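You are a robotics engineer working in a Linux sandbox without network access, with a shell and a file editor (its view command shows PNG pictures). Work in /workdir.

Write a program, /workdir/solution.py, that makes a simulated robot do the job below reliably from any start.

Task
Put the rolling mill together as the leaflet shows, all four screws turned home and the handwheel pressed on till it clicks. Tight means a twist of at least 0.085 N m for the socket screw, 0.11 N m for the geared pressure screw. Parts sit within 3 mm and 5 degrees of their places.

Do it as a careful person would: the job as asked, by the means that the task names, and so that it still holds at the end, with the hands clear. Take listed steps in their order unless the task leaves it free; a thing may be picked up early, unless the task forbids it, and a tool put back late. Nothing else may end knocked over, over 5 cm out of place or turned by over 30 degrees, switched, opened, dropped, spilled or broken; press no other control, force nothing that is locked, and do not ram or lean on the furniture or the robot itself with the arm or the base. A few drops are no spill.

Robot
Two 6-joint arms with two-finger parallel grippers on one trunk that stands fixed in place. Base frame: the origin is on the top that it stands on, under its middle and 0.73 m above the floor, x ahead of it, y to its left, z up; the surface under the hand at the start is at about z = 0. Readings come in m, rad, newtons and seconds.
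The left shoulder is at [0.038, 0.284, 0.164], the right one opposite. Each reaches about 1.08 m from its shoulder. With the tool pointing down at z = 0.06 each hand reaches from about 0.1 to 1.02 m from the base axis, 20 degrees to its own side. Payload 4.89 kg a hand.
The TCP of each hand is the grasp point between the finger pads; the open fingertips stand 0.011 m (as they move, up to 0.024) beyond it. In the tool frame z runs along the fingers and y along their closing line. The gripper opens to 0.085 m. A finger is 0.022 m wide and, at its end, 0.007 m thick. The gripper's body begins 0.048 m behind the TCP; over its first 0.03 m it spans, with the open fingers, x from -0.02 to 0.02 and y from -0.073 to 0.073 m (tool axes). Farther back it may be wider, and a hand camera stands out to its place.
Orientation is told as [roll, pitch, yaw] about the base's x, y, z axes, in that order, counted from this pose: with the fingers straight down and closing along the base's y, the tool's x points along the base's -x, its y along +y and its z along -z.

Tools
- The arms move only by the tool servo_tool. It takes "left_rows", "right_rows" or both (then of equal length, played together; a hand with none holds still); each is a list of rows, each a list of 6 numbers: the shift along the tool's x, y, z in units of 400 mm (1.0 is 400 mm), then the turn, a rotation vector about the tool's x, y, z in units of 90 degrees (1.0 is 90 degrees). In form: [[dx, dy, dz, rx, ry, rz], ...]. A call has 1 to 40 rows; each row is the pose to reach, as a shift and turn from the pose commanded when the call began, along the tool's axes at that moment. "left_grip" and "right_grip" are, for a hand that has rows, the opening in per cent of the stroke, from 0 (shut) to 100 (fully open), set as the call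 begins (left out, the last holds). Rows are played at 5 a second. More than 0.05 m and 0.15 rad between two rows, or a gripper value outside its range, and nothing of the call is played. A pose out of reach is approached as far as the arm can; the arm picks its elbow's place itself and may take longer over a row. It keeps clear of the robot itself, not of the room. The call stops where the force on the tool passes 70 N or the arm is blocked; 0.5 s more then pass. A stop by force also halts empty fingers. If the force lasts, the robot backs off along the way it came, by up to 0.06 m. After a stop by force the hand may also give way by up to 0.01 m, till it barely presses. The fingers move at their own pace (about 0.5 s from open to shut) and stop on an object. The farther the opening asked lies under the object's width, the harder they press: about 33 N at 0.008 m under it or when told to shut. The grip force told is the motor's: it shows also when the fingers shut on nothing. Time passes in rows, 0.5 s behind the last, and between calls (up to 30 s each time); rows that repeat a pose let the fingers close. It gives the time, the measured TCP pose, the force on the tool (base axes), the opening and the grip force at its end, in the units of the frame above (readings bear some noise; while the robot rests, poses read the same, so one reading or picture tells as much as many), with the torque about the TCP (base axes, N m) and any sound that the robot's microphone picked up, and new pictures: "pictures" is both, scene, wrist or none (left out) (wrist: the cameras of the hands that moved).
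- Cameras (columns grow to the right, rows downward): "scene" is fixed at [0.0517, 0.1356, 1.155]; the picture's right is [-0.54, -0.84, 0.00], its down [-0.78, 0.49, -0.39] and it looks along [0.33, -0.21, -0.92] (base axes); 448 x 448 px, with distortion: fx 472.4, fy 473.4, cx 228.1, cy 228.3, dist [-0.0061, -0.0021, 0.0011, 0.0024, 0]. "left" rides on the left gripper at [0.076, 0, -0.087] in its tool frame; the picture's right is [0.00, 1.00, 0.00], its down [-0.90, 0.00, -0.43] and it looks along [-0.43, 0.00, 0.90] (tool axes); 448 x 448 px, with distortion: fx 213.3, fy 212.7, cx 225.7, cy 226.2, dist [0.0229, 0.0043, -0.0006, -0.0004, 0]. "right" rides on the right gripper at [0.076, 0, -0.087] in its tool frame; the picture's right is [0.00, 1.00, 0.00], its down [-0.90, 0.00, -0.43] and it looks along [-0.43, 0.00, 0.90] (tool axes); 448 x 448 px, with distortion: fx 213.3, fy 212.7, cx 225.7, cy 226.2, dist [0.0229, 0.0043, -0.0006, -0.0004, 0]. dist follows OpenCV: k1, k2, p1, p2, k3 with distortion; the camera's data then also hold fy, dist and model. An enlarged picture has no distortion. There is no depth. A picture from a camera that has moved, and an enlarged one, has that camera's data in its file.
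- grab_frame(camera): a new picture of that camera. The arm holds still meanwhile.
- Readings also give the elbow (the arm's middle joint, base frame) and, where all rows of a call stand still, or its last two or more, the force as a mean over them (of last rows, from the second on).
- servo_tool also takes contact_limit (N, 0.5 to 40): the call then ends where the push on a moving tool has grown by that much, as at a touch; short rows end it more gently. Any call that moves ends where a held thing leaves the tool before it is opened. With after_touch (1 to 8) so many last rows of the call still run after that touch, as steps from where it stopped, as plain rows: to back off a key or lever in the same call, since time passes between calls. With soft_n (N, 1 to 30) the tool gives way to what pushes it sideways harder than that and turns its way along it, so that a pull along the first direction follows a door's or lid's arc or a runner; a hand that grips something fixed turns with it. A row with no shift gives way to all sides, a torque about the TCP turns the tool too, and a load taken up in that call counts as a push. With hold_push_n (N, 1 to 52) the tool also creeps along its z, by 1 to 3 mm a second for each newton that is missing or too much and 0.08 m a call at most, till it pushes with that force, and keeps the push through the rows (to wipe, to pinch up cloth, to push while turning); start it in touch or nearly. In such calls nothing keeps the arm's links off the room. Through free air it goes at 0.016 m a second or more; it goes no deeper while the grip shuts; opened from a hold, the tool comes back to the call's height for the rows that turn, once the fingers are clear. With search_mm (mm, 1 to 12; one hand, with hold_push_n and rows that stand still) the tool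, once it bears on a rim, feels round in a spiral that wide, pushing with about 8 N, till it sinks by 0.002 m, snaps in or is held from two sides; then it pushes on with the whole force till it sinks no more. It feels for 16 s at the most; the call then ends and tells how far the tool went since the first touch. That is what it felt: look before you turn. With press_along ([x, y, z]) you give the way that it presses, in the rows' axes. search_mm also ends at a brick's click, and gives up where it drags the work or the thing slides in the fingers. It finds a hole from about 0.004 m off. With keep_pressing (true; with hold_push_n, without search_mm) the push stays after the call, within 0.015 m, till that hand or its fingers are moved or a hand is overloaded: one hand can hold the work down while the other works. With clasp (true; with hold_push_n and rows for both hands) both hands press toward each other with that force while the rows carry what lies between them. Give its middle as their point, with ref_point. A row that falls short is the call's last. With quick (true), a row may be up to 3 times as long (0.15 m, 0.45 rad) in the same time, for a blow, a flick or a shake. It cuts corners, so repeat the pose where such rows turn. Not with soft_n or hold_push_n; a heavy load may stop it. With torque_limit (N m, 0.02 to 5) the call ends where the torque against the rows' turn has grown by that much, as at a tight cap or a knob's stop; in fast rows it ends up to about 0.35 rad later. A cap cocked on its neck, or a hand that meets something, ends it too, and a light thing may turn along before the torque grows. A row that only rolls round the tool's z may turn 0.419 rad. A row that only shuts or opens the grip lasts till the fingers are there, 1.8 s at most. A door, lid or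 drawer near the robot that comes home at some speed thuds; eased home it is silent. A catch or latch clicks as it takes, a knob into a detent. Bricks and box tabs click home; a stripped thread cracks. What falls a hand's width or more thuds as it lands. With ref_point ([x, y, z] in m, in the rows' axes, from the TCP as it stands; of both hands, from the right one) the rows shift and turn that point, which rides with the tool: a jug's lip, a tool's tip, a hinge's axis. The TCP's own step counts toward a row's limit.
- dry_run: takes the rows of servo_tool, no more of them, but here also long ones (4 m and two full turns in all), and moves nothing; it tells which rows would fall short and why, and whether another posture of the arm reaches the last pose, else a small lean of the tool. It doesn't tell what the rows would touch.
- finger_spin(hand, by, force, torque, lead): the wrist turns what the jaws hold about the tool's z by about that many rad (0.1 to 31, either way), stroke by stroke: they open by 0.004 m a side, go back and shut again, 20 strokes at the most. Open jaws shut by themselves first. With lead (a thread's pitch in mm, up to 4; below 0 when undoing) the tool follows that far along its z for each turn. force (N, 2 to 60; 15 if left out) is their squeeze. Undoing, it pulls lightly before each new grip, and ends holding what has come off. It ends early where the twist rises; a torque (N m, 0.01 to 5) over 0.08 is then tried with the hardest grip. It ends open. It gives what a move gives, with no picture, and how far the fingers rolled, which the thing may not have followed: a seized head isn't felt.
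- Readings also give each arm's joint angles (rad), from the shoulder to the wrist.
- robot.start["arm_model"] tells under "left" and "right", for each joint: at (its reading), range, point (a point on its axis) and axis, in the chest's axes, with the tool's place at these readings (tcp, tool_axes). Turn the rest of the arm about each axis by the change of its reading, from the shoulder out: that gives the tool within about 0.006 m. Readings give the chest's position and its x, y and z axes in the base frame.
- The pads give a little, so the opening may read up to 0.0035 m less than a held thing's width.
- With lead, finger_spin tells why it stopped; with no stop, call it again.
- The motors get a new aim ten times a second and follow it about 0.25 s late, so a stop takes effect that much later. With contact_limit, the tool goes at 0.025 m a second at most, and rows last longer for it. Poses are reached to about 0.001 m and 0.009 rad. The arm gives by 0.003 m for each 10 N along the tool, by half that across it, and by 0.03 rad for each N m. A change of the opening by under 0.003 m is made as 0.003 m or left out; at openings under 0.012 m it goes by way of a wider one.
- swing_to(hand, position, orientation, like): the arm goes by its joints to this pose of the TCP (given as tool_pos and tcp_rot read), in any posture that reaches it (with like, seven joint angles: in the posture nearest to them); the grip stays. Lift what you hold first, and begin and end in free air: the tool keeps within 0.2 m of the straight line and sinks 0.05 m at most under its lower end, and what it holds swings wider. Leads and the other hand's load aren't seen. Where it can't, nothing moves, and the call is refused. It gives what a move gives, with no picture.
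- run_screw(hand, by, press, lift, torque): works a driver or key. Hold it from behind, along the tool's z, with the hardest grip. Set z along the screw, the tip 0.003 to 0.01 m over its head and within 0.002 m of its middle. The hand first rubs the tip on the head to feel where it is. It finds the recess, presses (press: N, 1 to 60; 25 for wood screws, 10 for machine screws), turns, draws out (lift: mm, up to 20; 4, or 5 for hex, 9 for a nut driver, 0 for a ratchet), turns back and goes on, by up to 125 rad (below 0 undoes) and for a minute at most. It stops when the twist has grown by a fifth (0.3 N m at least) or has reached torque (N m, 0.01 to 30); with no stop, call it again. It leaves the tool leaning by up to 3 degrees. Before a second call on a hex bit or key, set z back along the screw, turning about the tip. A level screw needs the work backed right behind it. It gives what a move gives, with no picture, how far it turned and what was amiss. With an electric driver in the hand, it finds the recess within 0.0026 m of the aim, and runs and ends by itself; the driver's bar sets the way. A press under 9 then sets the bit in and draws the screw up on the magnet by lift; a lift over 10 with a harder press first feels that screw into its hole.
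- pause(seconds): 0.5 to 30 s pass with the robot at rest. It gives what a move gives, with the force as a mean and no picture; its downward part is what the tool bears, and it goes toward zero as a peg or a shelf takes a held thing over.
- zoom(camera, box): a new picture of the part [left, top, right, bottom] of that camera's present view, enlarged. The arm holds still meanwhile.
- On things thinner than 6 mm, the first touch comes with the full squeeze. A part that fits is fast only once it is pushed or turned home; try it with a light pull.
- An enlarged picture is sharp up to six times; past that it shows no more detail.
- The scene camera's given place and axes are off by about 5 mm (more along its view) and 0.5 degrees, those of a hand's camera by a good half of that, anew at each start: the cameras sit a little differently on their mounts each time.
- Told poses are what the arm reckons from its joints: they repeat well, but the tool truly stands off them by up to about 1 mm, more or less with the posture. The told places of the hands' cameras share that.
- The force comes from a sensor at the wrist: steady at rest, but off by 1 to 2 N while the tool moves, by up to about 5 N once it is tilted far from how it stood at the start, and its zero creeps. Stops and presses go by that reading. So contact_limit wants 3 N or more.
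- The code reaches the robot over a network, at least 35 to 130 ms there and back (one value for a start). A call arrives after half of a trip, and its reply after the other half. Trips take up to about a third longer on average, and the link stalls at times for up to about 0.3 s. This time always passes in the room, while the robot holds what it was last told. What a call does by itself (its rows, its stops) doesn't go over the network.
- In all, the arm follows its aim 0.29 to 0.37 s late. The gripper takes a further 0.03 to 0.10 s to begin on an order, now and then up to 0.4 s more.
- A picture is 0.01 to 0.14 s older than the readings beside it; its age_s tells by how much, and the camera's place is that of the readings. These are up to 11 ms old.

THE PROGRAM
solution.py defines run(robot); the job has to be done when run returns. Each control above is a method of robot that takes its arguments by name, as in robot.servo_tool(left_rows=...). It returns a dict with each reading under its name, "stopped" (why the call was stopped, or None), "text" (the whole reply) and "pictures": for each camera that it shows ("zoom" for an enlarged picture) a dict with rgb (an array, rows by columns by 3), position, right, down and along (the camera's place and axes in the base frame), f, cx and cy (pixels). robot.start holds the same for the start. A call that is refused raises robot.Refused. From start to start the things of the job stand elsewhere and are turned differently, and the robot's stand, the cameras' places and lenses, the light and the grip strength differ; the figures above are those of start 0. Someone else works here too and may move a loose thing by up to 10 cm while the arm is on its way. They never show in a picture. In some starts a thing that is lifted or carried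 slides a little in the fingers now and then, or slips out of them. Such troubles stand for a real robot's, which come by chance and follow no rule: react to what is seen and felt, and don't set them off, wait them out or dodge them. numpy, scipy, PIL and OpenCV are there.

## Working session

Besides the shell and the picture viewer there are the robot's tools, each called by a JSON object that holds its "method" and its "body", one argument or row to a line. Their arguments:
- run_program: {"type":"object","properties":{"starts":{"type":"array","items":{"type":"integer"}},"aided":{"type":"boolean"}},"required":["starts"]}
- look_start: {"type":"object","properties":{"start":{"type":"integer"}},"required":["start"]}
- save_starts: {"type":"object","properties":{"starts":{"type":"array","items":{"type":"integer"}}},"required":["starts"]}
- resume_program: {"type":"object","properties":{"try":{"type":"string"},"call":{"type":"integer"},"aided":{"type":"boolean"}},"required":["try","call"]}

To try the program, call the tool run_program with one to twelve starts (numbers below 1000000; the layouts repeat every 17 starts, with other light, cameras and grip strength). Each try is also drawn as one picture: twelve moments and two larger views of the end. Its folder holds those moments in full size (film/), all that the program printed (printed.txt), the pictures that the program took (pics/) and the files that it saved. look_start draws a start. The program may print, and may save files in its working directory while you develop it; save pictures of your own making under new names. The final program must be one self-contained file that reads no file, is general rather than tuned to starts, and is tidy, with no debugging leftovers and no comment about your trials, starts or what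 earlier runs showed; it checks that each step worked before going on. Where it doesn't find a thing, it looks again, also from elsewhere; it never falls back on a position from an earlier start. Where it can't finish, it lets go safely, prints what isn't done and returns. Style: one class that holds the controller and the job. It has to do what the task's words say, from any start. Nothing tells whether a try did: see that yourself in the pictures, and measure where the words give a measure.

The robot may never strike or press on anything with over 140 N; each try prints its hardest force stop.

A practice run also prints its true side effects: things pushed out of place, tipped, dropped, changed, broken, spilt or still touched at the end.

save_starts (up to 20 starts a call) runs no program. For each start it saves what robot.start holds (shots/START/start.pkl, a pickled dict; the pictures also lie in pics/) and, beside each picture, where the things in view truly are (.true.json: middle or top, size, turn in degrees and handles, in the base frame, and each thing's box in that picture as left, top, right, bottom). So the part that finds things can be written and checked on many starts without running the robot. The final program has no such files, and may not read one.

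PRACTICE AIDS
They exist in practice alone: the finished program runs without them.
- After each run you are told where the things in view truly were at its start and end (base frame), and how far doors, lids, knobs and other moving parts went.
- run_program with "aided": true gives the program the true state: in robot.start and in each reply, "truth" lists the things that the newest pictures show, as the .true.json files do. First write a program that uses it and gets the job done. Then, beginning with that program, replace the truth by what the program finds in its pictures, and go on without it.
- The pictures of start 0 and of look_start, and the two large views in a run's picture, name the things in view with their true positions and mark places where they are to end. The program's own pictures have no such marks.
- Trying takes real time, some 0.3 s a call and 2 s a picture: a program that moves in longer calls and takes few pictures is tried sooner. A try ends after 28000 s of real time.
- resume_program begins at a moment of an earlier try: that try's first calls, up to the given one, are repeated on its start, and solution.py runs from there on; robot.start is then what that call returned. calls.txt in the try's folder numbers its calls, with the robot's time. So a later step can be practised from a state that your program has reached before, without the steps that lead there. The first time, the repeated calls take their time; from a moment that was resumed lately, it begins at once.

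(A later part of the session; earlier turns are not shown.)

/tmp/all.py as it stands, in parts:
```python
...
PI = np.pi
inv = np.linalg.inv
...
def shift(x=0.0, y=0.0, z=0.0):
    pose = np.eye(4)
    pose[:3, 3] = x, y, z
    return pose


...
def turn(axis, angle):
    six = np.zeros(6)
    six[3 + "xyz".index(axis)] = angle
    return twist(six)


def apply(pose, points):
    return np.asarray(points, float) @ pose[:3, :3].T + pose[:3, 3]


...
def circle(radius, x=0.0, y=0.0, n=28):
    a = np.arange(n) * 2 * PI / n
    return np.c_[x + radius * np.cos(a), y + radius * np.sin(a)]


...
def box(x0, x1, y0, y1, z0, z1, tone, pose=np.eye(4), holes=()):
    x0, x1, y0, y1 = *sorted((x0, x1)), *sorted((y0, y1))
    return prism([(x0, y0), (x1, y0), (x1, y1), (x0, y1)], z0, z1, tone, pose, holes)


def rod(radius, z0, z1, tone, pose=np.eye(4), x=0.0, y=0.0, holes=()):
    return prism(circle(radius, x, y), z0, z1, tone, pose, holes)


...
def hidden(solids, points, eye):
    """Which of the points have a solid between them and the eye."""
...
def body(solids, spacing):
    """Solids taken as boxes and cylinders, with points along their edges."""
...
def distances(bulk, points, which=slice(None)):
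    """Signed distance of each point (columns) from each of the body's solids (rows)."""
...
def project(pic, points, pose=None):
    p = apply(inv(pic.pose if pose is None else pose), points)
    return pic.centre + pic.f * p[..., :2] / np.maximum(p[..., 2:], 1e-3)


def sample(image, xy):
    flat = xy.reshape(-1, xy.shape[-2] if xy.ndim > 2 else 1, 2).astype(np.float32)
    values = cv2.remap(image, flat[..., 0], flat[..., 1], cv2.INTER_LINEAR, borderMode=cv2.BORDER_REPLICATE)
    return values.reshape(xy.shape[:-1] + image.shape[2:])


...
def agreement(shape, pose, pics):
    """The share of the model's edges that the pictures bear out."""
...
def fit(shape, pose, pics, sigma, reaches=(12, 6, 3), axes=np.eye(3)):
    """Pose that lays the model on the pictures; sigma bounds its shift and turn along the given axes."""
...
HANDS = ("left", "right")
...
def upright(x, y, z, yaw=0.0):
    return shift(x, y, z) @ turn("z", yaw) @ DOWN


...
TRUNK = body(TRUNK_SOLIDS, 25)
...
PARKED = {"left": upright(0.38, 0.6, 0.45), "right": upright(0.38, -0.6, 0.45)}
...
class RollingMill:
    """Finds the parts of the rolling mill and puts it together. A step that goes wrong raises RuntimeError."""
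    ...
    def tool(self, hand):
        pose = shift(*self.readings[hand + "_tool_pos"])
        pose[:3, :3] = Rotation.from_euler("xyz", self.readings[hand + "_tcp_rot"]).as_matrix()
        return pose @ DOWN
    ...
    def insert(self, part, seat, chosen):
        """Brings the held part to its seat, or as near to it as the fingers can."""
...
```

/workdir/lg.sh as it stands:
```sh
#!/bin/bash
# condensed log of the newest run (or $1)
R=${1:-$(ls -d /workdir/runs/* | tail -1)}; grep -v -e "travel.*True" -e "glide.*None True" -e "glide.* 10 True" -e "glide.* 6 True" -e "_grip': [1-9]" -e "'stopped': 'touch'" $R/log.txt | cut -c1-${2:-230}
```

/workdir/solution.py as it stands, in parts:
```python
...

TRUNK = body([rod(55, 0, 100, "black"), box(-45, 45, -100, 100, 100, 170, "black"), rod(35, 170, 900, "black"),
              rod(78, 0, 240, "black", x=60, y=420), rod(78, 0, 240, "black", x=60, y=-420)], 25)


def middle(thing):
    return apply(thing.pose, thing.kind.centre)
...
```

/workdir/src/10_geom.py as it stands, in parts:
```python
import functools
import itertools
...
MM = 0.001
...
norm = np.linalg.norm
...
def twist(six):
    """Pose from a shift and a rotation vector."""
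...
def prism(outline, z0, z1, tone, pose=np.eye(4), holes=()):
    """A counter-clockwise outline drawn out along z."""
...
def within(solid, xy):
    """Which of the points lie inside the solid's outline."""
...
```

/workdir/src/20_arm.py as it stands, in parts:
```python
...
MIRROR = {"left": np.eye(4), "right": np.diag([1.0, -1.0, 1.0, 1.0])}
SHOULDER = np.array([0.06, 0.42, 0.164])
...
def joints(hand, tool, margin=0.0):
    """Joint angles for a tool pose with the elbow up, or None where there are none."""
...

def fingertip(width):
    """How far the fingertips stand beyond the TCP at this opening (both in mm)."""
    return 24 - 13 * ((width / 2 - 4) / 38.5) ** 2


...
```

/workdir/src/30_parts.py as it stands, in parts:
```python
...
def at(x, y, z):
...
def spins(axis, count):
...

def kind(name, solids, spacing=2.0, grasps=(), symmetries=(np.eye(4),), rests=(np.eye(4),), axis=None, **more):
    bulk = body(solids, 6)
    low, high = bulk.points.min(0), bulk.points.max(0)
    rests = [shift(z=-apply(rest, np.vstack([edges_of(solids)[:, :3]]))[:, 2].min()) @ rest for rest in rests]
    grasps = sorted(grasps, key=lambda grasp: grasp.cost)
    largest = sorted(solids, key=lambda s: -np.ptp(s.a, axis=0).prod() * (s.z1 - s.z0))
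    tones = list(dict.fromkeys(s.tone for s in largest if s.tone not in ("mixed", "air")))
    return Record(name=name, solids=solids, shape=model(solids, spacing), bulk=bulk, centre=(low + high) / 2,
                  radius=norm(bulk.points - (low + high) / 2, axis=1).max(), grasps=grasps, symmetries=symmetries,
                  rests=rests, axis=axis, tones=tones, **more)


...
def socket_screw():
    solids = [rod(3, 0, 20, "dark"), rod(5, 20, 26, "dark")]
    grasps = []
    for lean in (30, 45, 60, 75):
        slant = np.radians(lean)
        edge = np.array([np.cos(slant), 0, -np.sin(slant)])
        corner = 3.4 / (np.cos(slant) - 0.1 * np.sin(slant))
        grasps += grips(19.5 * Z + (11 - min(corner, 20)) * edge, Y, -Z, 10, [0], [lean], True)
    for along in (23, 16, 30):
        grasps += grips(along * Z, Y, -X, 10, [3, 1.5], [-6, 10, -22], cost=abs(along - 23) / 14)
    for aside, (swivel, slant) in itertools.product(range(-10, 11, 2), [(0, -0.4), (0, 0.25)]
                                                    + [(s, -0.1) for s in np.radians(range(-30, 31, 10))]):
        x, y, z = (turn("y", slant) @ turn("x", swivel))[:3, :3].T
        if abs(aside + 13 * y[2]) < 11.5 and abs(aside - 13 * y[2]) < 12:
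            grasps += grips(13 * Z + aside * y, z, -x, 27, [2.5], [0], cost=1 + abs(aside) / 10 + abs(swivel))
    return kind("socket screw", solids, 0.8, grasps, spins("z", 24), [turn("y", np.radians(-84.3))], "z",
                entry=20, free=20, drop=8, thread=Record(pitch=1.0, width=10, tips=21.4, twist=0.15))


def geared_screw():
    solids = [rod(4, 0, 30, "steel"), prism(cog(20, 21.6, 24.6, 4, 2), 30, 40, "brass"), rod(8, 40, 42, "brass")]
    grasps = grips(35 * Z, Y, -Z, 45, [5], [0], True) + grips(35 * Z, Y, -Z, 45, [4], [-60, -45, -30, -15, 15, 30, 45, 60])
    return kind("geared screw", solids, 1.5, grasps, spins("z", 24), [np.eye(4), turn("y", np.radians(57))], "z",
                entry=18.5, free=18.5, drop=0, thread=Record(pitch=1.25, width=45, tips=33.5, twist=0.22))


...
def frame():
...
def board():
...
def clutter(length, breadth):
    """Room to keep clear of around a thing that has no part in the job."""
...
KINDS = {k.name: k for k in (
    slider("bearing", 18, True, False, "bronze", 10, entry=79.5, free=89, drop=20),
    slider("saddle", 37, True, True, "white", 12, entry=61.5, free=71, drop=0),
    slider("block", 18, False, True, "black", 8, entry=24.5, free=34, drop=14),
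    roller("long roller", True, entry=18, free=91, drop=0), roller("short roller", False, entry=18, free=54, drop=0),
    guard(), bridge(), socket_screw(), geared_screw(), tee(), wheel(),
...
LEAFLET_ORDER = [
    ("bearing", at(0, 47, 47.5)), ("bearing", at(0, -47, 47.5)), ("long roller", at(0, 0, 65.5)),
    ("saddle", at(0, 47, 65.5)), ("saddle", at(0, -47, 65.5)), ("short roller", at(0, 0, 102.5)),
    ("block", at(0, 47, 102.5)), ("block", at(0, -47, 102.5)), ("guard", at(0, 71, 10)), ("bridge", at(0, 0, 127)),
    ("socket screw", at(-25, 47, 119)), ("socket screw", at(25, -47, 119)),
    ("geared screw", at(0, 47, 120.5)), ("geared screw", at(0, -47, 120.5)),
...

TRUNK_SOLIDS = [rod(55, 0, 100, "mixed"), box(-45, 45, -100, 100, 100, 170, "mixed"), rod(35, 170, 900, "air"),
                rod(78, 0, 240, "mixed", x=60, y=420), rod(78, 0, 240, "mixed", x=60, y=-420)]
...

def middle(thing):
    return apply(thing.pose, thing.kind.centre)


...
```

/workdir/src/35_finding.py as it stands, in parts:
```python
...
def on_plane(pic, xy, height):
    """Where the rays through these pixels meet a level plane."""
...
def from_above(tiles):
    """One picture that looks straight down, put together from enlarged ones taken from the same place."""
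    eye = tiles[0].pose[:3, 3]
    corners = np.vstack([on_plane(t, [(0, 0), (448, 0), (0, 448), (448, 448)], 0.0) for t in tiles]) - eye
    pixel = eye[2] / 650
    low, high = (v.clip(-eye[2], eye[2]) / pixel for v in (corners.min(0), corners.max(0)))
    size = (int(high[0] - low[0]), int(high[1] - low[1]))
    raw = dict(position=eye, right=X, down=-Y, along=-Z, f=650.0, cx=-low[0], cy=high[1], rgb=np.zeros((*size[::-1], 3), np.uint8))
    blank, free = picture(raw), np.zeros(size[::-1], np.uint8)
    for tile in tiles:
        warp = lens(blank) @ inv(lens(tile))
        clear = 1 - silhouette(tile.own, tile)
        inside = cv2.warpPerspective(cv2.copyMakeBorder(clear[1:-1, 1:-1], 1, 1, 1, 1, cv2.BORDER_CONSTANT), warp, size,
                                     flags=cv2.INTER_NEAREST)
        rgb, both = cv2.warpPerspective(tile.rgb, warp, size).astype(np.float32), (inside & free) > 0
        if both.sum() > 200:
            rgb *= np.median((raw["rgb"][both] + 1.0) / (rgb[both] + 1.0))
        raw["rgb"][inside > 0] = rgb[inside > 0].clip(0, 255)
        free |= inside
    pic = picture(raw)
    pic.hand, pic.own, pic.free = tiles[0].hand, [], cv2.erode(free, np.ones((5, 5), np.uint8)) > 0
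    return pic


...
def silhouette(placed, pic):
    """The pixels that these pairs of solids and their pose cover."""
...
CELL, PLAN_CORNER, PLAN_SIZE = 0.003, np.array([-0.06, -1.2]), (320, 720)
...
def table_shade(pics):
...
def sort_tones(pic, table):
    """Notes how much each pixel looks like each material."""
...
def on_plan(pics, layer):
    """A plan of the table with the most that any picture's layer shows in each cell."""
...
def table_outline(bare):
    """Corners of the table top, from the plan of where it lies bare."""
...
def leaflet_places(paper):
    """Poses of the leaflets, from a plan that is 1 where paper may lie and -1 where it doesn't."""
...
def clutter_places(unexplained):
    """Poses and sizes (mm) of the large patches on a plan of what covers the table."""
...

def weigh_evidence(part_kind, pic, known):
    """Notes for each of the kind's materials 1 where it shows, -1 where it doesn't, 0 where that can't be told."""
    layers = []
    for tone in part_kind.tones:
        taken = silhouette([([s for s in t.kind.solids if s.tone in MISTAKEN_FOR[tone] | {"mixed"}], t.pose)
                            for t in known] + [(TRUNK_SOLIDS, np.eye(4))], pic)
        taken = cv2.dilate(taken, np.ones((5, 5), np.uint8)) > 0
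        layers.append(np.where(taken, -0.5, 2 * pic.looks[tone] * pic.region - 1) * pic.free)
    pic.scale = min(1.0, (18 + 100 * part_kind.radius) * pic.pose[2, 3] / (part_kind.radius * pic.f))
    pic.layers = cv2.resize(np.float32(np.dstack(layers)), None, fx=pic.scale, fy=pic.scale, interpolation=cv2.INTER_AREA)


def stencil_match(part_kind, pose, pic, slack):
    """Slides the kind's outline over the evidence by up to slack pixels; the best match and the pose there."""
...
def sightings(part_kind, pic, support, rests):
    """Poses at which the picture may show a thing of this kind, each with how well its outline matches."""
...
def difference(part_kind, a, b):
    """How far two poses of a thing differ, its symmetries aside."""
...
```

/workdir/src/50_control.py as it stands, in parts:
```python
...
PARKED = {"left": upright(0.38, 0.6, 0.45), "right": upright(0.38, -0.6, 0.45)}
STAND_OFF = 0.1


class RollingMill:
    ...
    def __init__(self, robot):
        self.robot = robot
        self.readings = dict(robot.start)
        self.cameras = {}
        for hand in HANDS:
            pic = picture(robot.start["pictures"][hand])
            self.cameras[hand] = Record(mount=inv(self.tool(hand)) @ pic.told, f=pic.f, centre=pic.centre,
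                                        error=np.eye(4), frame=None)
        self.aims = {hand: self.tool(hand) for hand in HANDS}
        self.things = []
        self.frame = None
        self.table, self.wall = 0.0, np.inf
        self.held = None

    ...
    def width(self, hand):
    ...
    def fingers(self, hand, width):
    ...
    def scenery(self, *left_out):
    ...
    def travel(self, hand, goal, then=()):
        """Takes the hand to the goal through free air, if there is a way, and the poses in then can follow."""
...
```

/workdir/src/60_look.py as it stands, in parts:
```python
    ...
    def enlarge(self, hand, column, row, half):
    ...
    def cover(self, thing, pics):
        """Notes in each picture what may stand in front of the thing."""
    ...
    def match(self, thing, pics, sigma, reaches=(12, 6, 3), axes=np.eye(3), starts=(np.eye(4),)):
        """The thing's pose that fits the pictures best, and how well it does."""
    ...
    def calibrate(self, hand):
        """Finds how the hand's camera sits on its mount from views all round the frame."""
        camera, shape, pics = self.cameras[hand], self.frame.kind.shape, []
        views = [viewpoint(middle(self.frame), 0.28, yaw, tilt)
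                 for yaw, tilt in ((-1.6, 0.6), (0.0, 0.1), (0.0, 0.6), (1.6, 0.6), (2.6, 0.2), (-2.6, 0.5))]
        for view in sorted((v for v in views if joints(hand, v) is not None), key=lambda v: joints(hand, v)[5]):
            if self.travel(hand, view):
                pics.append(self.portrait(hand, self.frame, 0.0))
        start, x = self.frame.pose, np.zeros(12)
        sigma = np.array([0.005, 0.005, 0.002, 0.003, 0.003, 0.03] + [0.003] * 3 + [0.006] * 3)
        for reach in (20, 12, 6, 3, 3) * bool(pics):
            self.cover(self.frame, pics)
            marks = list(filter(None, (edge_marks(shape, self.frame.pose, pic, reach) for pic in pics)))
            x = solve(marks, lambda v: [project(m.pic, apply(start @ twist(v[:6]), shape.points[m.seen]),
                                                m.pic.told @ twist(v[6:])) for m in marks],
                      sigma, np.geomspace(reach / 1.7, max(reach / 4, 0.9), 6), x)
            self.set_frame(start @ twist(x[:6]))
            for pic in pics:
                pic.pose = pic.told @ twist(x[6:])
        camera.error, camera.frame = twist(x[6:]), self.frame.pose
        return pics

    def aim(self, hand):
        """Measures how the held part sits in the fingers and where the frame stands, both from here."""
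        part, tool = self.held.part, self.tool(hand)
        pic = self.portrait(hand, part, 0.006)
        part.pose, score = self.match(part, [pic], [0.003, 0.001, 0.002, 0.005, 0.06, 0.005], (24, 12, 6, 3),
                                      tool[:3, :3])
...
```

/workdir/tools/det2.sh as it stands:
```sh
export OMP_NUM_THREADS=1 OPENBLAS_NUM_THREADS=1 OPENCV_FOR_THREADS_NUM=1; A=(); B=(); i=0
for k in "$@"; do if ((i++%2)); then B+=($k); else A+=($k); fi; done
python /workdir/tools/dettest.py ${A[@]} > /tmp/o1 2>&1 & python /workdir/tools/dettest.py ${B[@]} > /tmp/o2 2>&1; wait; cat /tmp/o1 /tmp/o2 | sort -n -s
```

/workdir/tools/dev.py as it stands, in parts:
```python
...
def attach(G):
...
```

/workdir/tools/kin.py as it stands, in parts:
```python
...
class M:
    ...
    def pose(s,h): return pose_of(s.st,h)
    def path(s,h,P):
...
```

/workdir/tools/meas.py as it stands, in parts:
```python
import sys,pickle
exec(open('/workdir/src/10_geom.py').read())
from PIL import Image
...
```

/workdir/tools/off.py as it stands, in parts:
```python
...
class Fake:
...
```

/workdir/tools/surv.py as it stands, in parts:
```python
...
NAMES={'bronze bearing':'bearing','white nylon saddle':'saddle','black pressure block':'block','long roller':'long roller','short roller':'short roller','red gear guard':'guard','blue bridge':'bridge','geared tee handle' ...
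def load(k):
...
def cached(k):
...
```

View /workdir/v/a.png

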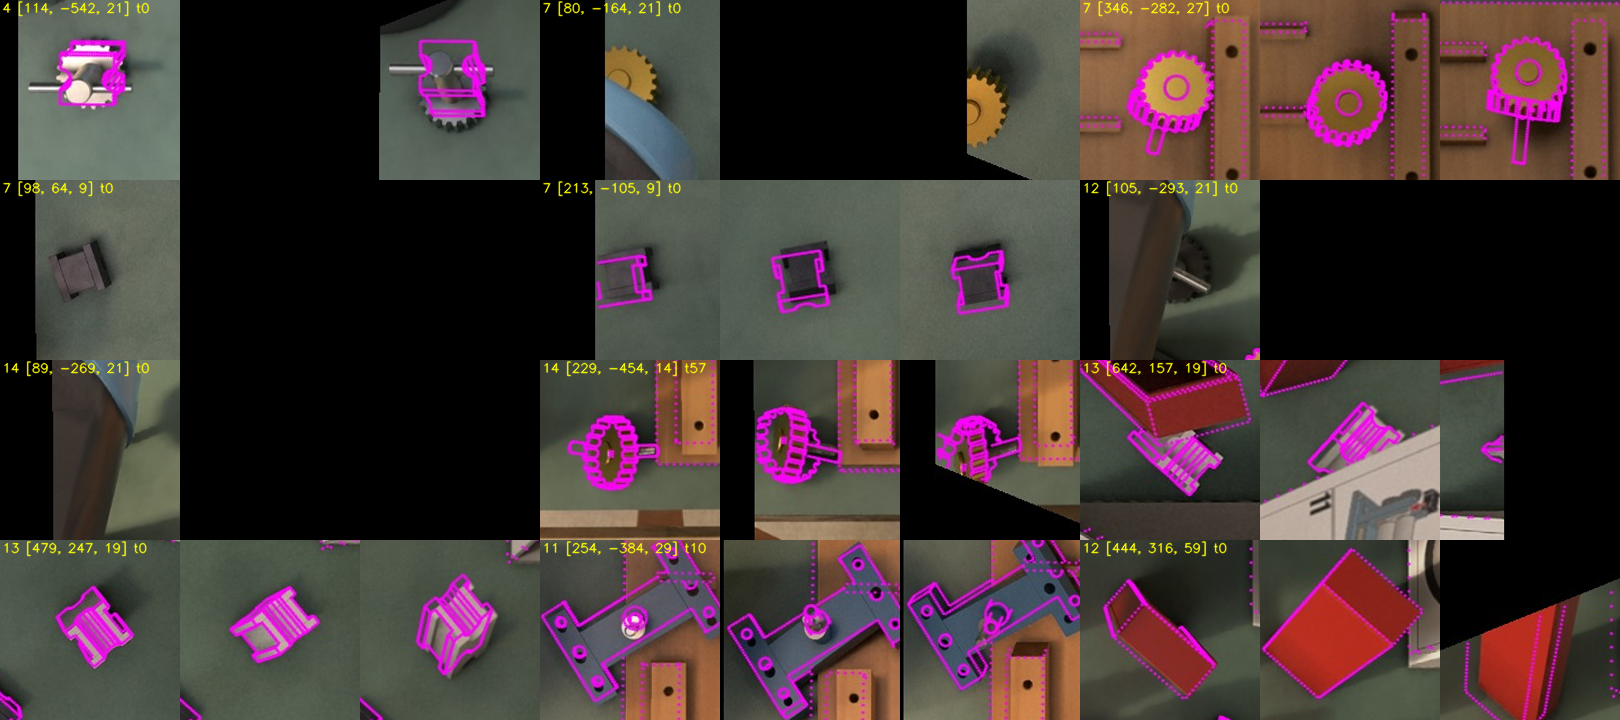

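```bash
cd /workdir && python - <<'E'
s=open('src/30_parts.py').read()
i=s.index('TRUNK_SOLIDS'); j=s.index('def middle')
s=s[:i]+'''TRUNK = body([rod(55, 0, 100, "black"), box(-45, 45, -100, 100, 100, 170, "black"), rod(35, 170, 900, "black"),
              rod(78, 0, 240, "black", x=60, y=420), rod(78, 0, 240, "black", x=60, y=-420)], 25)


'''+s[j:]
open('src/30_parts.py','w').write(s)
s=open('src/20_arm.py').read()
s=s.replace('''def fingertip(width):''','''def upper_arm(hand, tool):
    """The base, the shoulder and the upper arm, which may stand in the camera's way: pairs of solids and their pose."""
    q, side = joints(hand, tool), MIRROR[hand][1, 1]
    base = shift(*SHOULDER * [1, side, 1])
    placed = [([rod(76, -164, -145, "black"), rod(62, -145, 75, "black")], base)]
    if q is not None:
        link = [rod(62, 0, 215, "black", turn("x", side * PI / 2)), rod(56, 0, 480, "black", y=-side * 138)]
        placed.append((link, base @ turn("z", -side * q[0]) @ turn("y", q[1])))
    return placed


def fingertip(width):''')
open('src/20_arm.py','w').write(s)
s=open('src/35_finding.py').read()
s=s.replace(''' for t in known] + [(TRUNK_SOLIDS, np.eye(4))], pic)''',''' for t in known], pic)''')
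open('src/35_finding.py','w').write(s)
E
cat > /tmp/a.py <<'E'
exec(open('/workdir/tools/det.py').read())
log=pickle.load(open(glob.glob('/workdir/runs/023_start14/log.pkl')[0],'rb')); P,T=cached(14)
ims=[]
for i in (0,2,3,4):
    v=log[i]; p=P[i]; m=silhouette(upper_arm(v['hand'],v['tool']),p); im=p.rgb.copy()
    cv2.drawContours(im,cv2.findContours(m,0,1)[0],-1,(255,0,255),2); ims.append(im[100:1200,:400])
Image.fromarray(np.hstack(ims)).resize((1200,825)).save('/workdir/v/a.png')
for k in range(17):
    P,T=cached(k); print(k,[(NAMES[t['name']][:4],*(np.array(t['centre'][:2])*1000).round().astype(int).tolist()) for t in T if t['name'] in NAMES and t['centre'][0]<0.17], len(T))
E
python /tmp/a.py
```

```text
0 [('bear', 157, -10)] 18
1 [('bloc', 162, -530), ('gear', 165, -641)] 16
2 [('brid', 154, -246)] 16
3 [('long', 145, 75), ('sock', 126, -230), ('sock', 139, -279)] 20
4 [('sadd', 73, -62), ('tee', 114, -542)] 16
5 [('bear', 149, -129), ('gear', 142, -550)] 16
6 [] 16
7 [('bloc', 98, 64), ('gear', 80, -164)] 20
8 [] 16
9 [('gear', 165, -249)] 16
10 [('tee', 132, -641)] 16
11 [] 16
12 [('tee', 105, -293)] 16
13 [('gear', 97, -101)] 16
14 [('gear', 89, -269)] 16
15 [('gear', 130, -132)] 16
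16 [] 16
```

View /workdir/v/a.png

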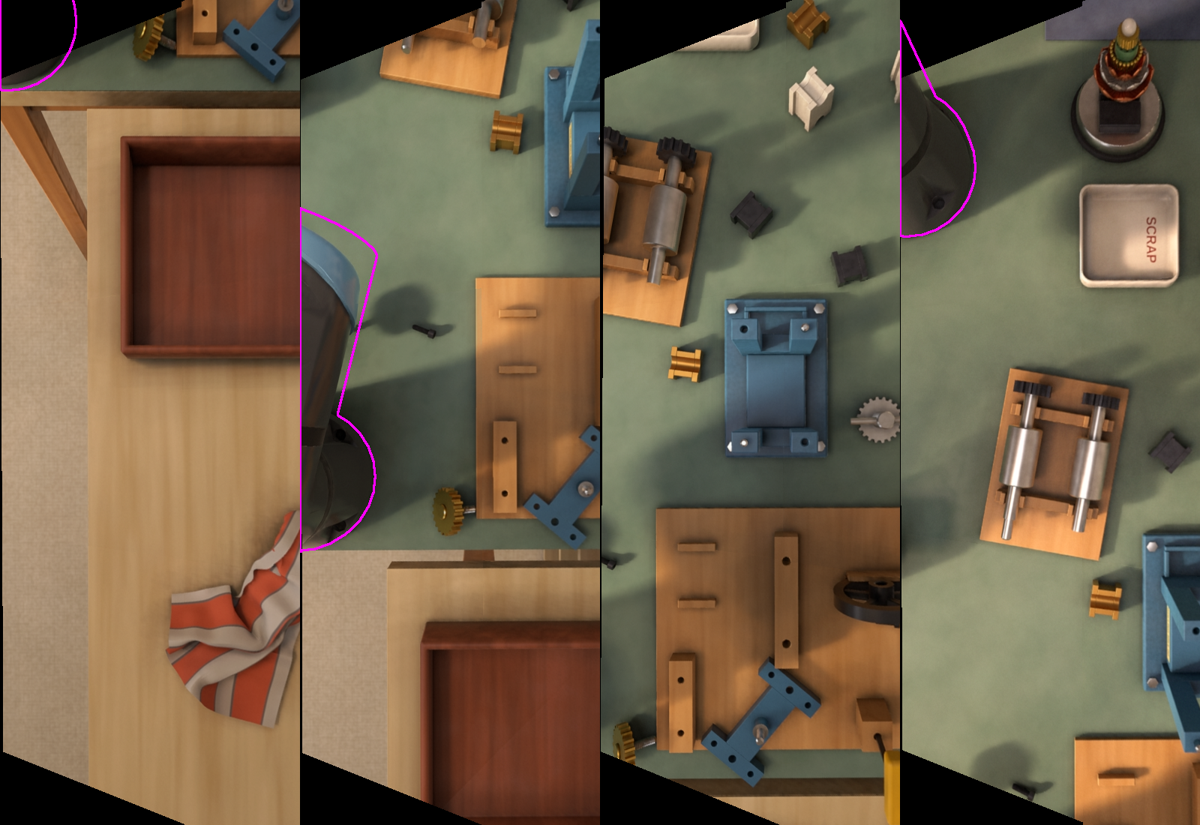

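```bash
cd /workdir && cat > /tmp/a.py <<'E'
exec(open('/workdir/tools/det.py').read())
m=RollingMill(Fake(0)); cam=m.cameras['right']
G=np.array([(x,y,0.02) for x in np.arange(0.05,0.72,0.02) for y in np.arange(-0.9,0.42,0.02)])
G=G[distances(TRUNK,G).min(0)>0.03]
ring=np.c_[circle(0.03,n=8),np.tile([0.02,-0.02],4)]
def cov(h,tool):
    if joints(h,tool,0.1) is None: return None
    pose=tool@cam.mount; pts=(G[:,None]+ring).reshape(-1,3); p=apply(inv(pose),pts); xy=cam.centre+cam.f*p[:,:2]/p[:,2:]
    ok=(xy[:,0]>20)&(xy[:,0]<428)&(xy[:,1]>0)&(xy[:,1]<250)&(p[:,2]>0)&(np.abs(pts[:,:2]-pose[:2,3])<0.4).all(1)
    o=HANDS[h=='left']
    for sol,pl in upper_arm(h,tool)+upper_arm(o,PARKED[o]): ok&=~hidden(sol,apply(inv(pl),pts),apply(inv(pl),pose[:3,3]))
    return ok.reshape(len(G),-1).all(1)
def show(V):
    n=sum(cov(h,upright(x,y,0.45,a)).astype(int) for h,x,y,a in V)
    for x in sorted(set(G[:,0]),reverse=True)[::2]:
        print('%.2f'%x,''.join(str(n[(G[:,0]==x)&(G[:,1]==y)][0]) if ((G[:,0]==x)&(G[:,1]==y)).any() else ' ' for y in sorted(set(G[:,1]),reverse=True)))
    return n
V=[('right',0.28,-0.85,0),('right',0.46,-0.62,0),('right',0.33,-0.36,0),('right',0.46,-0.1,0),('left',0.28,0.15,0),('left',0.46,0.36,0)]
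n=show(V); R=[]
for h in HANDS:
  for x in (0.2,0.25,0.3,0.35):
    for y in np.arange(-0.8,0.2,0.1):
      for a in (0,PI/2,-PI/2):
        c=cov(h,upright(x,y,0.45,a))
        if c is not None: R.append(((c&(n==0)&(G[:,0]<0.3)).sum()+0.3*(c&(n==1)&(G[:,0]<0.3)).sum(),h,x,round(y,2),round(a,2)))
print(sorted(R,reverse=True)[:8])
show(V+[sorted(R,reverse=True)[0][1:]])
E
python /tmp/a.py | sed 's/np.float64//g'
```

```text
0.71 000000000000000000000000000000000000000000000000000000000000000000
0.67 000000000000000000000000000000000000000000000000000000000000000000
0.63 111111122222222222222111111111111222222222221111111111111111111111
0.59 111111122222222222222111111111111222222222221111111111111111111111
0.55 111111122222222222222111111111111222222222221111111111111111111111
0.51 111111122222222222223222222222222333333333332222222222222111111111
0.47 222222233333333333334333333333332333333333332333333333333222222222
0.43 222222233333333333334333333333332333333333332333333333333222222222
0.39 222222233333333333334333333333332333333333332333333333333222222222
0.35 222222233333333333334333333333332333333333332333333333333222222222
0.31 222222233333333333334333333333332333333333332333333333333222222222
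0.27 222222223333333333333333333333332233333333322333333333333222222222
0.23 222222222333333333323333333333332223333333222333333333333222222222
0.19 111111111111111111112222222222221111111111111222222222222111111111
0.15   1111111111111111111222222111110000011     1222222222221111111111
0.11     111111111111111111222211111000000         22222222221111111111
0.07      1111111111111     1111111000000           1111111111111111111
[((91.9), 'right', 0.2, (-0.0), 0), ((91.6), 'right', 0.25, (-0.0), 0), ((91.6), 'right', 0.2, (-0.1), 0), ((91.19999999999999), 'left', 0.2, (-0.0), 0), ((91.0), 'right', 0.25, (-0.1), 0), ((90.9), 'left', 0.25, (-0.0), 0), ((79.6), 'right', 0.3, (-0.0), 0), ((79.3), 'right', 0.3, (-0.1), 0)]
0.71 000000000000000000000000000000000000000000000000000000000000000000
0.67 000000000000000000000000000000000000000000000000000000000000000000
0.63 111111122222222222222111111111111222222222221111111111111111111111
0.59 111111122222222222222111111111111222222222221111111111111111111111
0.55 111111122222222222222111111111111222222222221111111111111111111111
0.51 111111122222222222223222222222222333333333332222222222222111111111
0.47 222222233333333333334333333333332333333333332333333333333222222222
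0.43 222222233333333333334333333333332333333333332333333333333222222222
0.39 223333344444444444445444444444443444444333332333333333333222222222
0.35 223333344444444444445444444444443444444333332333333333333222222222
0.31 223333344444444444445444444444443444444333332333333333333222222222
0.27 222233334444444444444444444444443344444333322333333333333222222222
0.23 222222333444444444434444444444443334444333222333333333333222222222
0.19 111111222222222222223333333333332222222111111222222222222111111111
0.15   1112222222222222222333333222221111122     1222222222221111111111
0.11     222222222222222222333322222111111         22222222221111111111
0.07      2222222222222     2222222111111           1111111111111111111
```

```bash
cd /workdir && cat > src/65_survey.py <<'E'
    # ------------------------------------------------------------ finding things

    def overview(self, x, y):
        """A picture of the table from high above this point, or None if the hand can't get there."""
        hand = HANDS[y < 0]
        if not self.travel(hand, upright(x, y, 0.45)):
            return None
        if self.width(hand) < 80:
            self.fingers(hand, 85)
        tiles = [self.enlarge(hand, column, row, 70) for row in (70, 194) for column in (90, 224, 358)]
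        for tile, arm in itertools.product(tiles, HANDS):
            tile.own += upper_arm(arm, self.tool(arm))
        return from_above(tiles)

    def add(self, part_kind, pose, state, source=None):
        self.things.append(Record(kind=part_kind, pose=pose, state=state, source=source))
        return self.things[-1]

    def named(self, name, *states):
        return [t for t in self.things if t.kind.name == name and (not states or t.state in states)]

    def support(self, point):
        """The height of what a loose part lies on at this point."""
        for thing in self.named("board") + self.named("rest"):
            if within(thing.kind.solids[0], apply(inv(thing.pose), [point])[:, :2]):
                return self.table + 6 * MM
        return self.table

    def prepare(self, pics):
        """Sorts the overviews' pixels by material and notes which can show something that stands on the table."""
        shade = table_shade(pics)
        for pic in pics:
            sort_tones(pic, shade)
        if not self.things:
            self.bare = on_plan(pics, lambda pic: pic.looks["table"])
            self.outline = table_outline(self.bare)
            self.wall = np.sort(self.outline[:, 0])[2] - 0.01
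        for pic in pics:
            above_table = silhouette([([prism(self.outline / MM, 0, 60, "air")], np.eye(4))], pic)
            pic.region = cv2.dilate(above_table, np.ones((25, 25), np.uint8))

    def find(self, part_kind, pics, count, rests, support, hints=()):
        """Where the pictures show things of this kind that aren't known yet, the surest first."""
        for pic in pics:
            weigh_evidence(part_kind, pic, [t for t in self.things if t.state != "lost"])
        hints = [(1.0, pose, min(pics, key=lambda p: norm(p.pose[:3, 3] - pose[:3, 3]))) for pose in hints]
        hints += [(score, pose, pic) for pic in pics for score, pose in sightings(part_kind, pic, support, rests)]
        tried, rated, found = [], [], []
        for _, pose, source in sorted(hints, key=lambda hint: -hint[0]):
            if len(tried) < 8 * count and all(difference(part_kind, pose, other) > 0.025 for other in tried):
                tried.append(pose)
                rated.append(self.rate(Record(kind=part_kind, pose=pose, source=source), pics))
        for thing in sorted(rated, key=lambda t: -t.score):
            if all(norm(middle(thing) - middle(other)) > 0.7 * part_kind.radius for other in found):
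                found.append(thing)
        return found

    def rate(self, thing, pics):
        """Fits a sighted thing to its picture and scores how well the nearest pictures bear it out."""
        def shows(pic):
            column, row = project(pic, middle(thing)).astype(int)
            return 0 <= row < len(pic.free) and 0 <= column < len(pic.free[0]) and pic.free[row, column] \
                and not any(hidden(solids, apply(inv(pose), [middle(thing)]), apply(inv(pose), pic.pose[:3, 3]))[0]
                            for solids, pose in pic.covers)

        self.cover(thing, pics)
        views = sorted((p for p in pics if p is thing.source or shows(p)), key=lambda p: norm(p.pose[:3, 3] - middle(thing)))
        shape, scores = thing.kind.shape, []
        thing.pose = fit(shape, thing.pose, [thing.source], [0.003, 0.003, 0, 0, 0, 0.1], (5, 3))
        for pic in views[:3]:
            outline, there = stencil_match(thing.kind, thing.pose, pic, 2 + int(8 * pic.scale))
            there = fit(shape, there, [pic], [0.002, 0.002, 0, 0, 0, 0.02], (4, 3))
            scores += [outline, agreement(shape, there, [pic])]
        unusual = len(thing.kind.rests) > 2 and thing.pose[2, 2] < 0.9
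        thing.score = np.sum(scores) / (len(scores) + 0.5) - 0.06 * unusual
        return thing

    def enter(self, name, pics, count, least, state="loose", support=None, hints=()):
        """Adds those things of a kind to the known ones that the pictures show surely enough."""
        part_kind = KINDS[name]
        found = self.find(part_kind, pics, count, part_kind.rests[:part_kind.usual], support or self.support, hints)
        return [self.add(part_kind, t.pose, state, t.source) for t in found[:count] if t.score > least]

    def take_stock(self, pics, least):
        """Finds the table, the things on it and the parts of the mill in the overviews."""
        self.things = []
        self.prepare(pics)
        no_paper = np.maximum(self.bare, on_plan(pics, lambda pic: pic.looks["wood"]))
        for pose in leaflet_places(on_plan(pics, lambda pic: 1) * (1 - 2 * no_paper)):
            sheet = self.add(KINDS["leaflet"], pose, "fixed")
            sheet.pose = self.match(sheet, pics, [0.005, 0.005, 0, 0, 0, 0.03], (8, 4))[0]
        for name in ("frame", "board", "rest"):
            self.enter(name, pics, 1, least - 0.08, "fixed")
        rollers = self.enter("short roller", pics, 2, least, support=lambda point: self.table + 13 * MM)
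        if len(rollers) == 2:
            min(rollers, key=lambda t: emptiness(pics, apply(t.pose, -77 * MM * Y))).kind = KINDS["long roller"]
        for name in ("bridge", "guard"):
            self.enter(name, pics, 1, least)
        self.note_clutter(pics)
        in_holder = [board.pose @ at(0, 0, 53) @ s for board in self.named("board") for s in spins("z", 2)]
        self.enter("wheel", pics, 1, least - 0.12, hints=in_holder)
        for name in ("geared screw", "bearing", "saddle", "tee", "block", "socket screw"):
            self.enter(name, pics, NEEDED[name], least)

    def note_clutter(self, pics):
        known = [(t.kind.solids, t.pose) for t in self.things]
        in_view = on_plan(pics, lambda pic: 1 - silhouette(known, pic))
        on_table = cv2.fillConvexPoly(np.zeros_like(in_view), np.int32((self.outline - PLAN_CORNER) / CELL), 1.0)
        for pose, size in clutter_places(in_view * on_table * (1 - self.bare)):
            if distances(self.scenery(), pose[None, :3, 3]).min() > 0.05:
                self.add(clutter(*size), pose, "fixed")

    def survey(self):
        """Looks the table over, and once more from other places if something is missing."""
        pics = []
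        for places, least in zip(OVERVIEWS, (0.41, 0.3)):
            pics += filter(None, (self.overview(x, y) for x, y in places))
            self.take_stock(pics, least)
            if self.named("frame") and self.named("board") and all(len(self.named(n)) == c for n, c in NEEDED.items()):
                break
        if not self.named("frame"):
            raise RuntimeError("the mill's frame is not to be seen")
        self.frame = self.named("frame")[0]

    def search(self, part):
        """Looks for a part that is no longer where it was: near there first, then all over the table."""
        x, y = np.clip(middle(part)[0] + 0.04, 0.27, 0.5), middle(part)[1]
        pics, part.state = [], "lost"
        for places, least in zip(([(x, y - 0.1), (x, y + 0.1)], *OVERVIEWS), (0.45, 0.4, 0.3)):
            pics += filter(None, (self.overview(*place) for place in places))
            if pics:
                self.prepare(pics)
                found = self.find(part.kind, pics, 2, part.kind.rests, self.support, [part.pose])
                if found and found[0].score > least - 0.12 * (part.kind.name == "wheel"):
                    part.pose, part.source, part.state = found[0].pose, found[0].source, "loose"
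                    return
        raise RuntimeError(f"the {part.kind.name} is not to be found")

E
python - <<'E'
s=open('/workdir/src/35_finding.py').read()
s=s.replace('''def weigh_evidence''','''def emptiness(pics, point):
    """How much the pictures show only table or wood at this point."""
    seen = [sample(np.float32(np.dstack([np.maximum(pic.looks["table"], pic.looks["wood"]) * pic.free, pic.free])),
                   project(pic, [point]))[0] for pic in pics]
    return np.sum(seen, 0)[0] / (np.sum(seen, 0)[1] + 0.01)


def weigh_evidence''')
s=s.replace("pic.hand, pic.own, pic.free = tiles[0].hand, [],","pic.camera = tiles[0].told\n    pic.hand, pic.own, pic.free = tiles[0].hand, [],")
open('/workdir/src/35_finding.py','w').write(s)
s=open('/workdir/src/30_parts.py').read()
s=s.replace("rests=(np.eye(4),), axis=None, **more):","rests=(np.eye(4),), usual=1, axis=None, **more):")
s=s.replace("rests=rests, axis=axis,","rests=rests, usual=usual, axis=axis,")
s=s.replace('''[turn("y", np.radians(-84.3))], "z",''','''[turn("y", np.radians(-84.3))], 1, "z",''')
s=s.replace('''[np.eye(4), turn("y", np.radians(57))], "z",''','''[np.eye(4), turn("y", np.radians(57))], 2, "z",''')
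s=s.replace('''TRUNK = body''','''NEEDED = collections.Counter(name for name, _ in LEAFLET_ORDER)

TRUNK = body''')
open('/workdir/src/30_parts.py','w').write(s)
s=open('/workdir/src/10_geom.py').read()
s=s.replace("import functools","import collections\nimport functools")
open('/workdir/src/10_geom.py','w').write(s)
s=open('/workdir/src/50_control.py').read()
s=s.replace('''STAND_OFF = 0.1
''','''OVERVIEWS = ([(0.5, -0.62), (0.28, -0.85), (0.33, -0.38), (0.25, -0.08), (0.5, -0.15), (0.5, 0.2), (0.3, 0.22)],
             [(0.42, 0.35), (0.25, 0.05), (0.55, 0.05), (0.4, -0.25), (0.55, -0.38), (0.3, -0.62), (0.48, -0.85)])
STAND_OFF = 0.1
''')
s=s.replace('''        self.frame = None
''','''        self.frame = self.bare = self.outline = None
''')
open('/workdir/src/50_control.py','w').write(s)
s=open('/workdir/src/65_survey.py').read()
s=s.replace('''        unusual = len(thing.kind.rests) > 2 and thing.pose[2, 2] < 0.9
        thing.score = np.sum(scores) / (len(scores) + 0.5) - 0.06 * unusual
''','''        thing.score = np.sum(scores) / (len(scores) + 0.5)
''')
open('/workdir/src/65_survey.py','w').write(s)
s=open('/workdir/src/60_look.py').read()
s=s.replace('''        camera.error, camera.frame = twist(x[6:]), self.frame.pose
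''','''        camera.error, camera.frame = twist(x[6:]), self.frame.pose
        for thing in self.things:
            if thing.source and thing.source.hand == hand and thing is not self.frame:
                pic, point = thing.source, middle(thing)
                truly = Record(f=pic.f, centre=pic.centre, pose=pic.camera @ camera.error @ inv(pic.camera) @ pic.pose)
                seen_at = on_plane(truly, project(pic, point), point[2] + self.table - before)
                thing.pose, thing.source = shift(*seen_at - point) @ thing.pose, None
''').replace("start, x = self.frame.pose, np.zeros(12)","start, x, before = self.frame.pose, np.zeros(12), self.table")
open('/workdir/src/60_look.py','w').write(s)
E
cat > foot/survey.py <<'E'


def run(robot):
    import sys, traceback, pickle
    sys.path.insert(0, '/workdir/tools')
    import dev
    m = dev.attach(globals())(robot)
    try:
        pics = [m.overview(x, y) for x, y in OVERVIEWS[0]]
        pickle.dump([p and {k: v for k, v in vars(p).items() if k != 'tones'} for p in pics], open('pics.pkl', 'wb')); m.log('done')
    except Exception:
        traceback.print_exc(file=m.logf); print('failed')
E
./build.sh foot/survey.py
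```

```text
(no output)
```

```bash
cd /workdir && cat foot/a.py | head -70; echo ------; cat foot/b.py | head -60; ./lg.sh runs/020_start0 200 | sed -n '8,50p'
```

```text
def run(robot):
    import sys, traceback
    sys.path.insert(0, '/workdir/tools')
    import dev
    m = dev.attach(globals())(robot, '/workdir/runs/020_start0/ck_started.pkl')
    h = 'right'
    try:
        name, seat = LEAFLET_ORDER[13]
        def truth():
            r = m.robot.grab_frame(camera=h)
            return [(t['yaw'], t['centre'], t['tilt']) for t in r['truth'] if t['name'] == 'geared pressure screw' and t['centre'][2] > 0.1]
        def tool_at(up, yaw=0): return m.frame.pose @ seat @ at(0, 0, up + 33.5 + fingertip(45)) @ turn('z', yaw) @ DOWN
        m.glide(h, shift(z=0.03) @ m.aims[h])
        m.travel(h, tool_at(40)); m.glide(h, tool_at(9), 5)
        for k in range(3):
            r = m.call('finger_spin', hand=h, by=31, force=15, torque=0.25, lead=1.25)
            m.aims[h] = m.tool(h)
            m.log(f6(inv(tool_at(0)) @ m.tool(h)), truth(), 'q6', m.readings[h + '_joint angles'][-1])
            if 'torque' in str(r['stopped']): break
        m.checkpoint('spun')
        m.glide(h, shift(z=0.03) @ m.aims[h])
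        m.travel(h, tool_at(40)); m.glide(h, tool_at(1.5), 5)
        m.fingers(h, 0)
        def step(a):
            m.play(h, [m.aims[h] @ turn('z', a)] * 2)
            m.log('yaw %.1f' % np.degrees(heading(m.tool(h))), 'Tz', np.array(m.readings[h + '_torque'])[2], 'F', np.array(m.readings[h + '_ft_force']), truth())
        for k in range(8): step(-0.1)
        for k in range(16): step(0.06)
    except Exception:
        traceback.print_exc(file=m.logf); print('failed')
------


def run(robot):
    m = RollingMill(robot); f = open('log.txt', 'w'); h = 'left'
    def step(six, n=1):
        r = m.call('servo_tool', left_rows=[list(np.array(six) * ([.001] * 3 + [.001] * 3) / ROW_UNITS)] * n)
        return np.r_[np.array(r['left_tool_pos']) * 1000, np.array(r['left_tcp_rot']) * 1000]
    np.set_printoptions(precision=1, suppress=True, linewidth=250)
    o = step([0] * 6); print('origin', o, file=f)
    for name, six, n, k in (('zero', [0] * 6, 4, 0), ('x+.2', [.2, 0, 0, 0, 0, 0], 16, 0), ('x-.2', [-.2, 0, 0, 0, 0, 0], 16, 0), ('y+.2', [0, .2, 0, 0, 0, 0], 14, 1),
                            ('z+.2', [0, 0, .2, 0, 0, 0], 12, 2), ('rz2', [0, 0, 0, 0, 0, 2], 12, 5), ('rx2', [0, 0, 0, 2, 0, 0], 12, 3), ('rx-2', [0, 0, 0, -2, 0, 0], 12, 3)):
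        a = np.array([step(six) - o for _ in range(n)])
        print(name, file=f)
        for j in range(6):
            if np.ptp(a[:, j]) > 0.15 or j == k: print('  ', 'x y z rx ry rz'.split()[j], a[:, j], file=f)
    print(m.readings['text'], file=f)
[396 t655 r37]  glide 11.8 4 False err [-0.08 -0.07 -0.02  0.09  0.15 -0.07] F [ 0.6 -2.7 -0.7]
[397 t655 r38] up 10.019699129918875 [(139.0, [0.378, -0.127, 0.151], 0)] q6 -0.084
[397 t655 r38] CHECKPOINT touch
[398 t656 r40]  call servo_tool right {'hold_push_n': 4} w45.2 F [0.9 0.9 1.6] T [-0.07  0.15  0.06] {}
[399 t656 r42] up 9.71576490014775 [(99.0, [0.378, -0.127, 0.15], 0)] q6 0.618
[400 t658 r44]  call servo_tool right {'hold_push_n': 4} w45.2 F [0.5 3.5 4.8] T [-0.18  0.03  0.07] {}
[401 t658 r45] up 9.51022801746415 [(59.0, [0.378, -0.127, 0.15], 0)] q6 1.321
[402 t659 r49]  call servo_tool right {'hold_push_n': 4} w45.2 F [2.1 3.7 0.7] T [-0.07 -0.01  0.05] {}
[403 t659 r50] up 9.507733714004345 [(19.0, [0.378, -0.127, 0.15], 0)] q6 2.019
[404 t660 r53]  call servo_tool right {'hold_push_n': 4} w45.2 F [1.7 2.9 2.8] T [-0.11  0.03  0.05] {}
[405 t660 r54] up 9.407302199702372 [(-21.0, [0.378, -0.127, 0.15], 0)] q6 2.719
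[407 t662 r58] [(-22.0, [0.378, -0.127, 0.15], 0)]
[407 t662 r58] CHECKPOINT started
[407 t662 r58] span 5.0
[413 t676 r74]  glide 40.1 5 True err [ 0.19  0.1   0.   -0.09 -0.22  0.15] F [0.4 0.2 0.8]
[414 t678 r77]  call servo_tool right {'right_grip': 0.0} w45.2 F [ 3.3 -2.8  1.2] T [0.06 0.06 0.02] {}
[416 t682 r86] 0 True F [ 6.2 -6.4  1.3] T [-0.09  0.47  0.04] [(52.0, [0.378, -0.127, 0.149], 0)]
[420 t689 r96]  call servo_tool right {'right_grip': 0.0} w45.2 F [ 2.  -4.1  0.6] T [-0.26  0.23  0.03] {}
[422 t692 r105] 1 True F [ 3.1 -8.6 -0.1] T [-0.12  0.34  0.03] [(126.0, [0.378, -0.127, 0.148], 0)]
[426 t700 r116]  call servo_tool right {'right_grip': 0.0} w45.2 F [-2.2 -3.5  1.4] T [-0.22  0.09  0.  ] {}
[428 t704 r127] 2 True F [ 3.8 -6.   0.2] T [-0.2   0.05  0.04] [(-161.0, [0.378, -0.127, 0.147], 0)]
[432 t711 r137]  call servo_tool right {'right_grip': 0.0} w44.8 F [-1.  -3.6  1.4] T [0.07 0.08 0.02] {}
[434 t714 r145] 3 True F [ 4.1 -6.3  0.8] T [-0.15  0.23  0.04] [(-88.0, [0.378, -0.127, 0.146], 0)]
[438 t722 r155]  call servo_tool right {'right_grip': 0.0} w45.2 F [ 1.5 -6.8  1. ] T [0.1  0.12 0.01] {}
[440 t727 r166] 4 True F [ 4.5 -4.4  0.7] T [-0.38  0.19  0.04] [(-14.0, [0.378, -0.127, 0.145], 0)]
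[444 t734 r176]  call servo_tool right {'right_grip': 0.0} w45.2 F [ 3.4 -1.9  0.7] T [-0.09  0.03  0.03] {}
[446 t738 r187] 5 True F [ 5.  -7.   0.3] T [-0.11  0.24  0.05] [(61.0, [0.378, -0.127, 0.144], 0)]
[450 t745 r197]  call servo_tool right {'right_grip': 0.0} w45.2 F [ 2.5 -3.   3.4] T [0.04 0.05 0.04] {}
[451 t748 r205]  call servo_tool right {'torque_limit': 0.08} w44.8 F [0.7 2.4 0.7] T [ 0.06 -0.11 -0.16] {'stopped': 'stopped in row 13 (right hand): the torque grew by the amount asked; the commande
[452 t748 r206] 6 False F [0.7 2.4 0.7] T [ 0.06 -0.11 -0.16] [(149.0, [0.378, -0.127, 0.143], 0)]
[455 t754 r212] CHECKPOINT down
```

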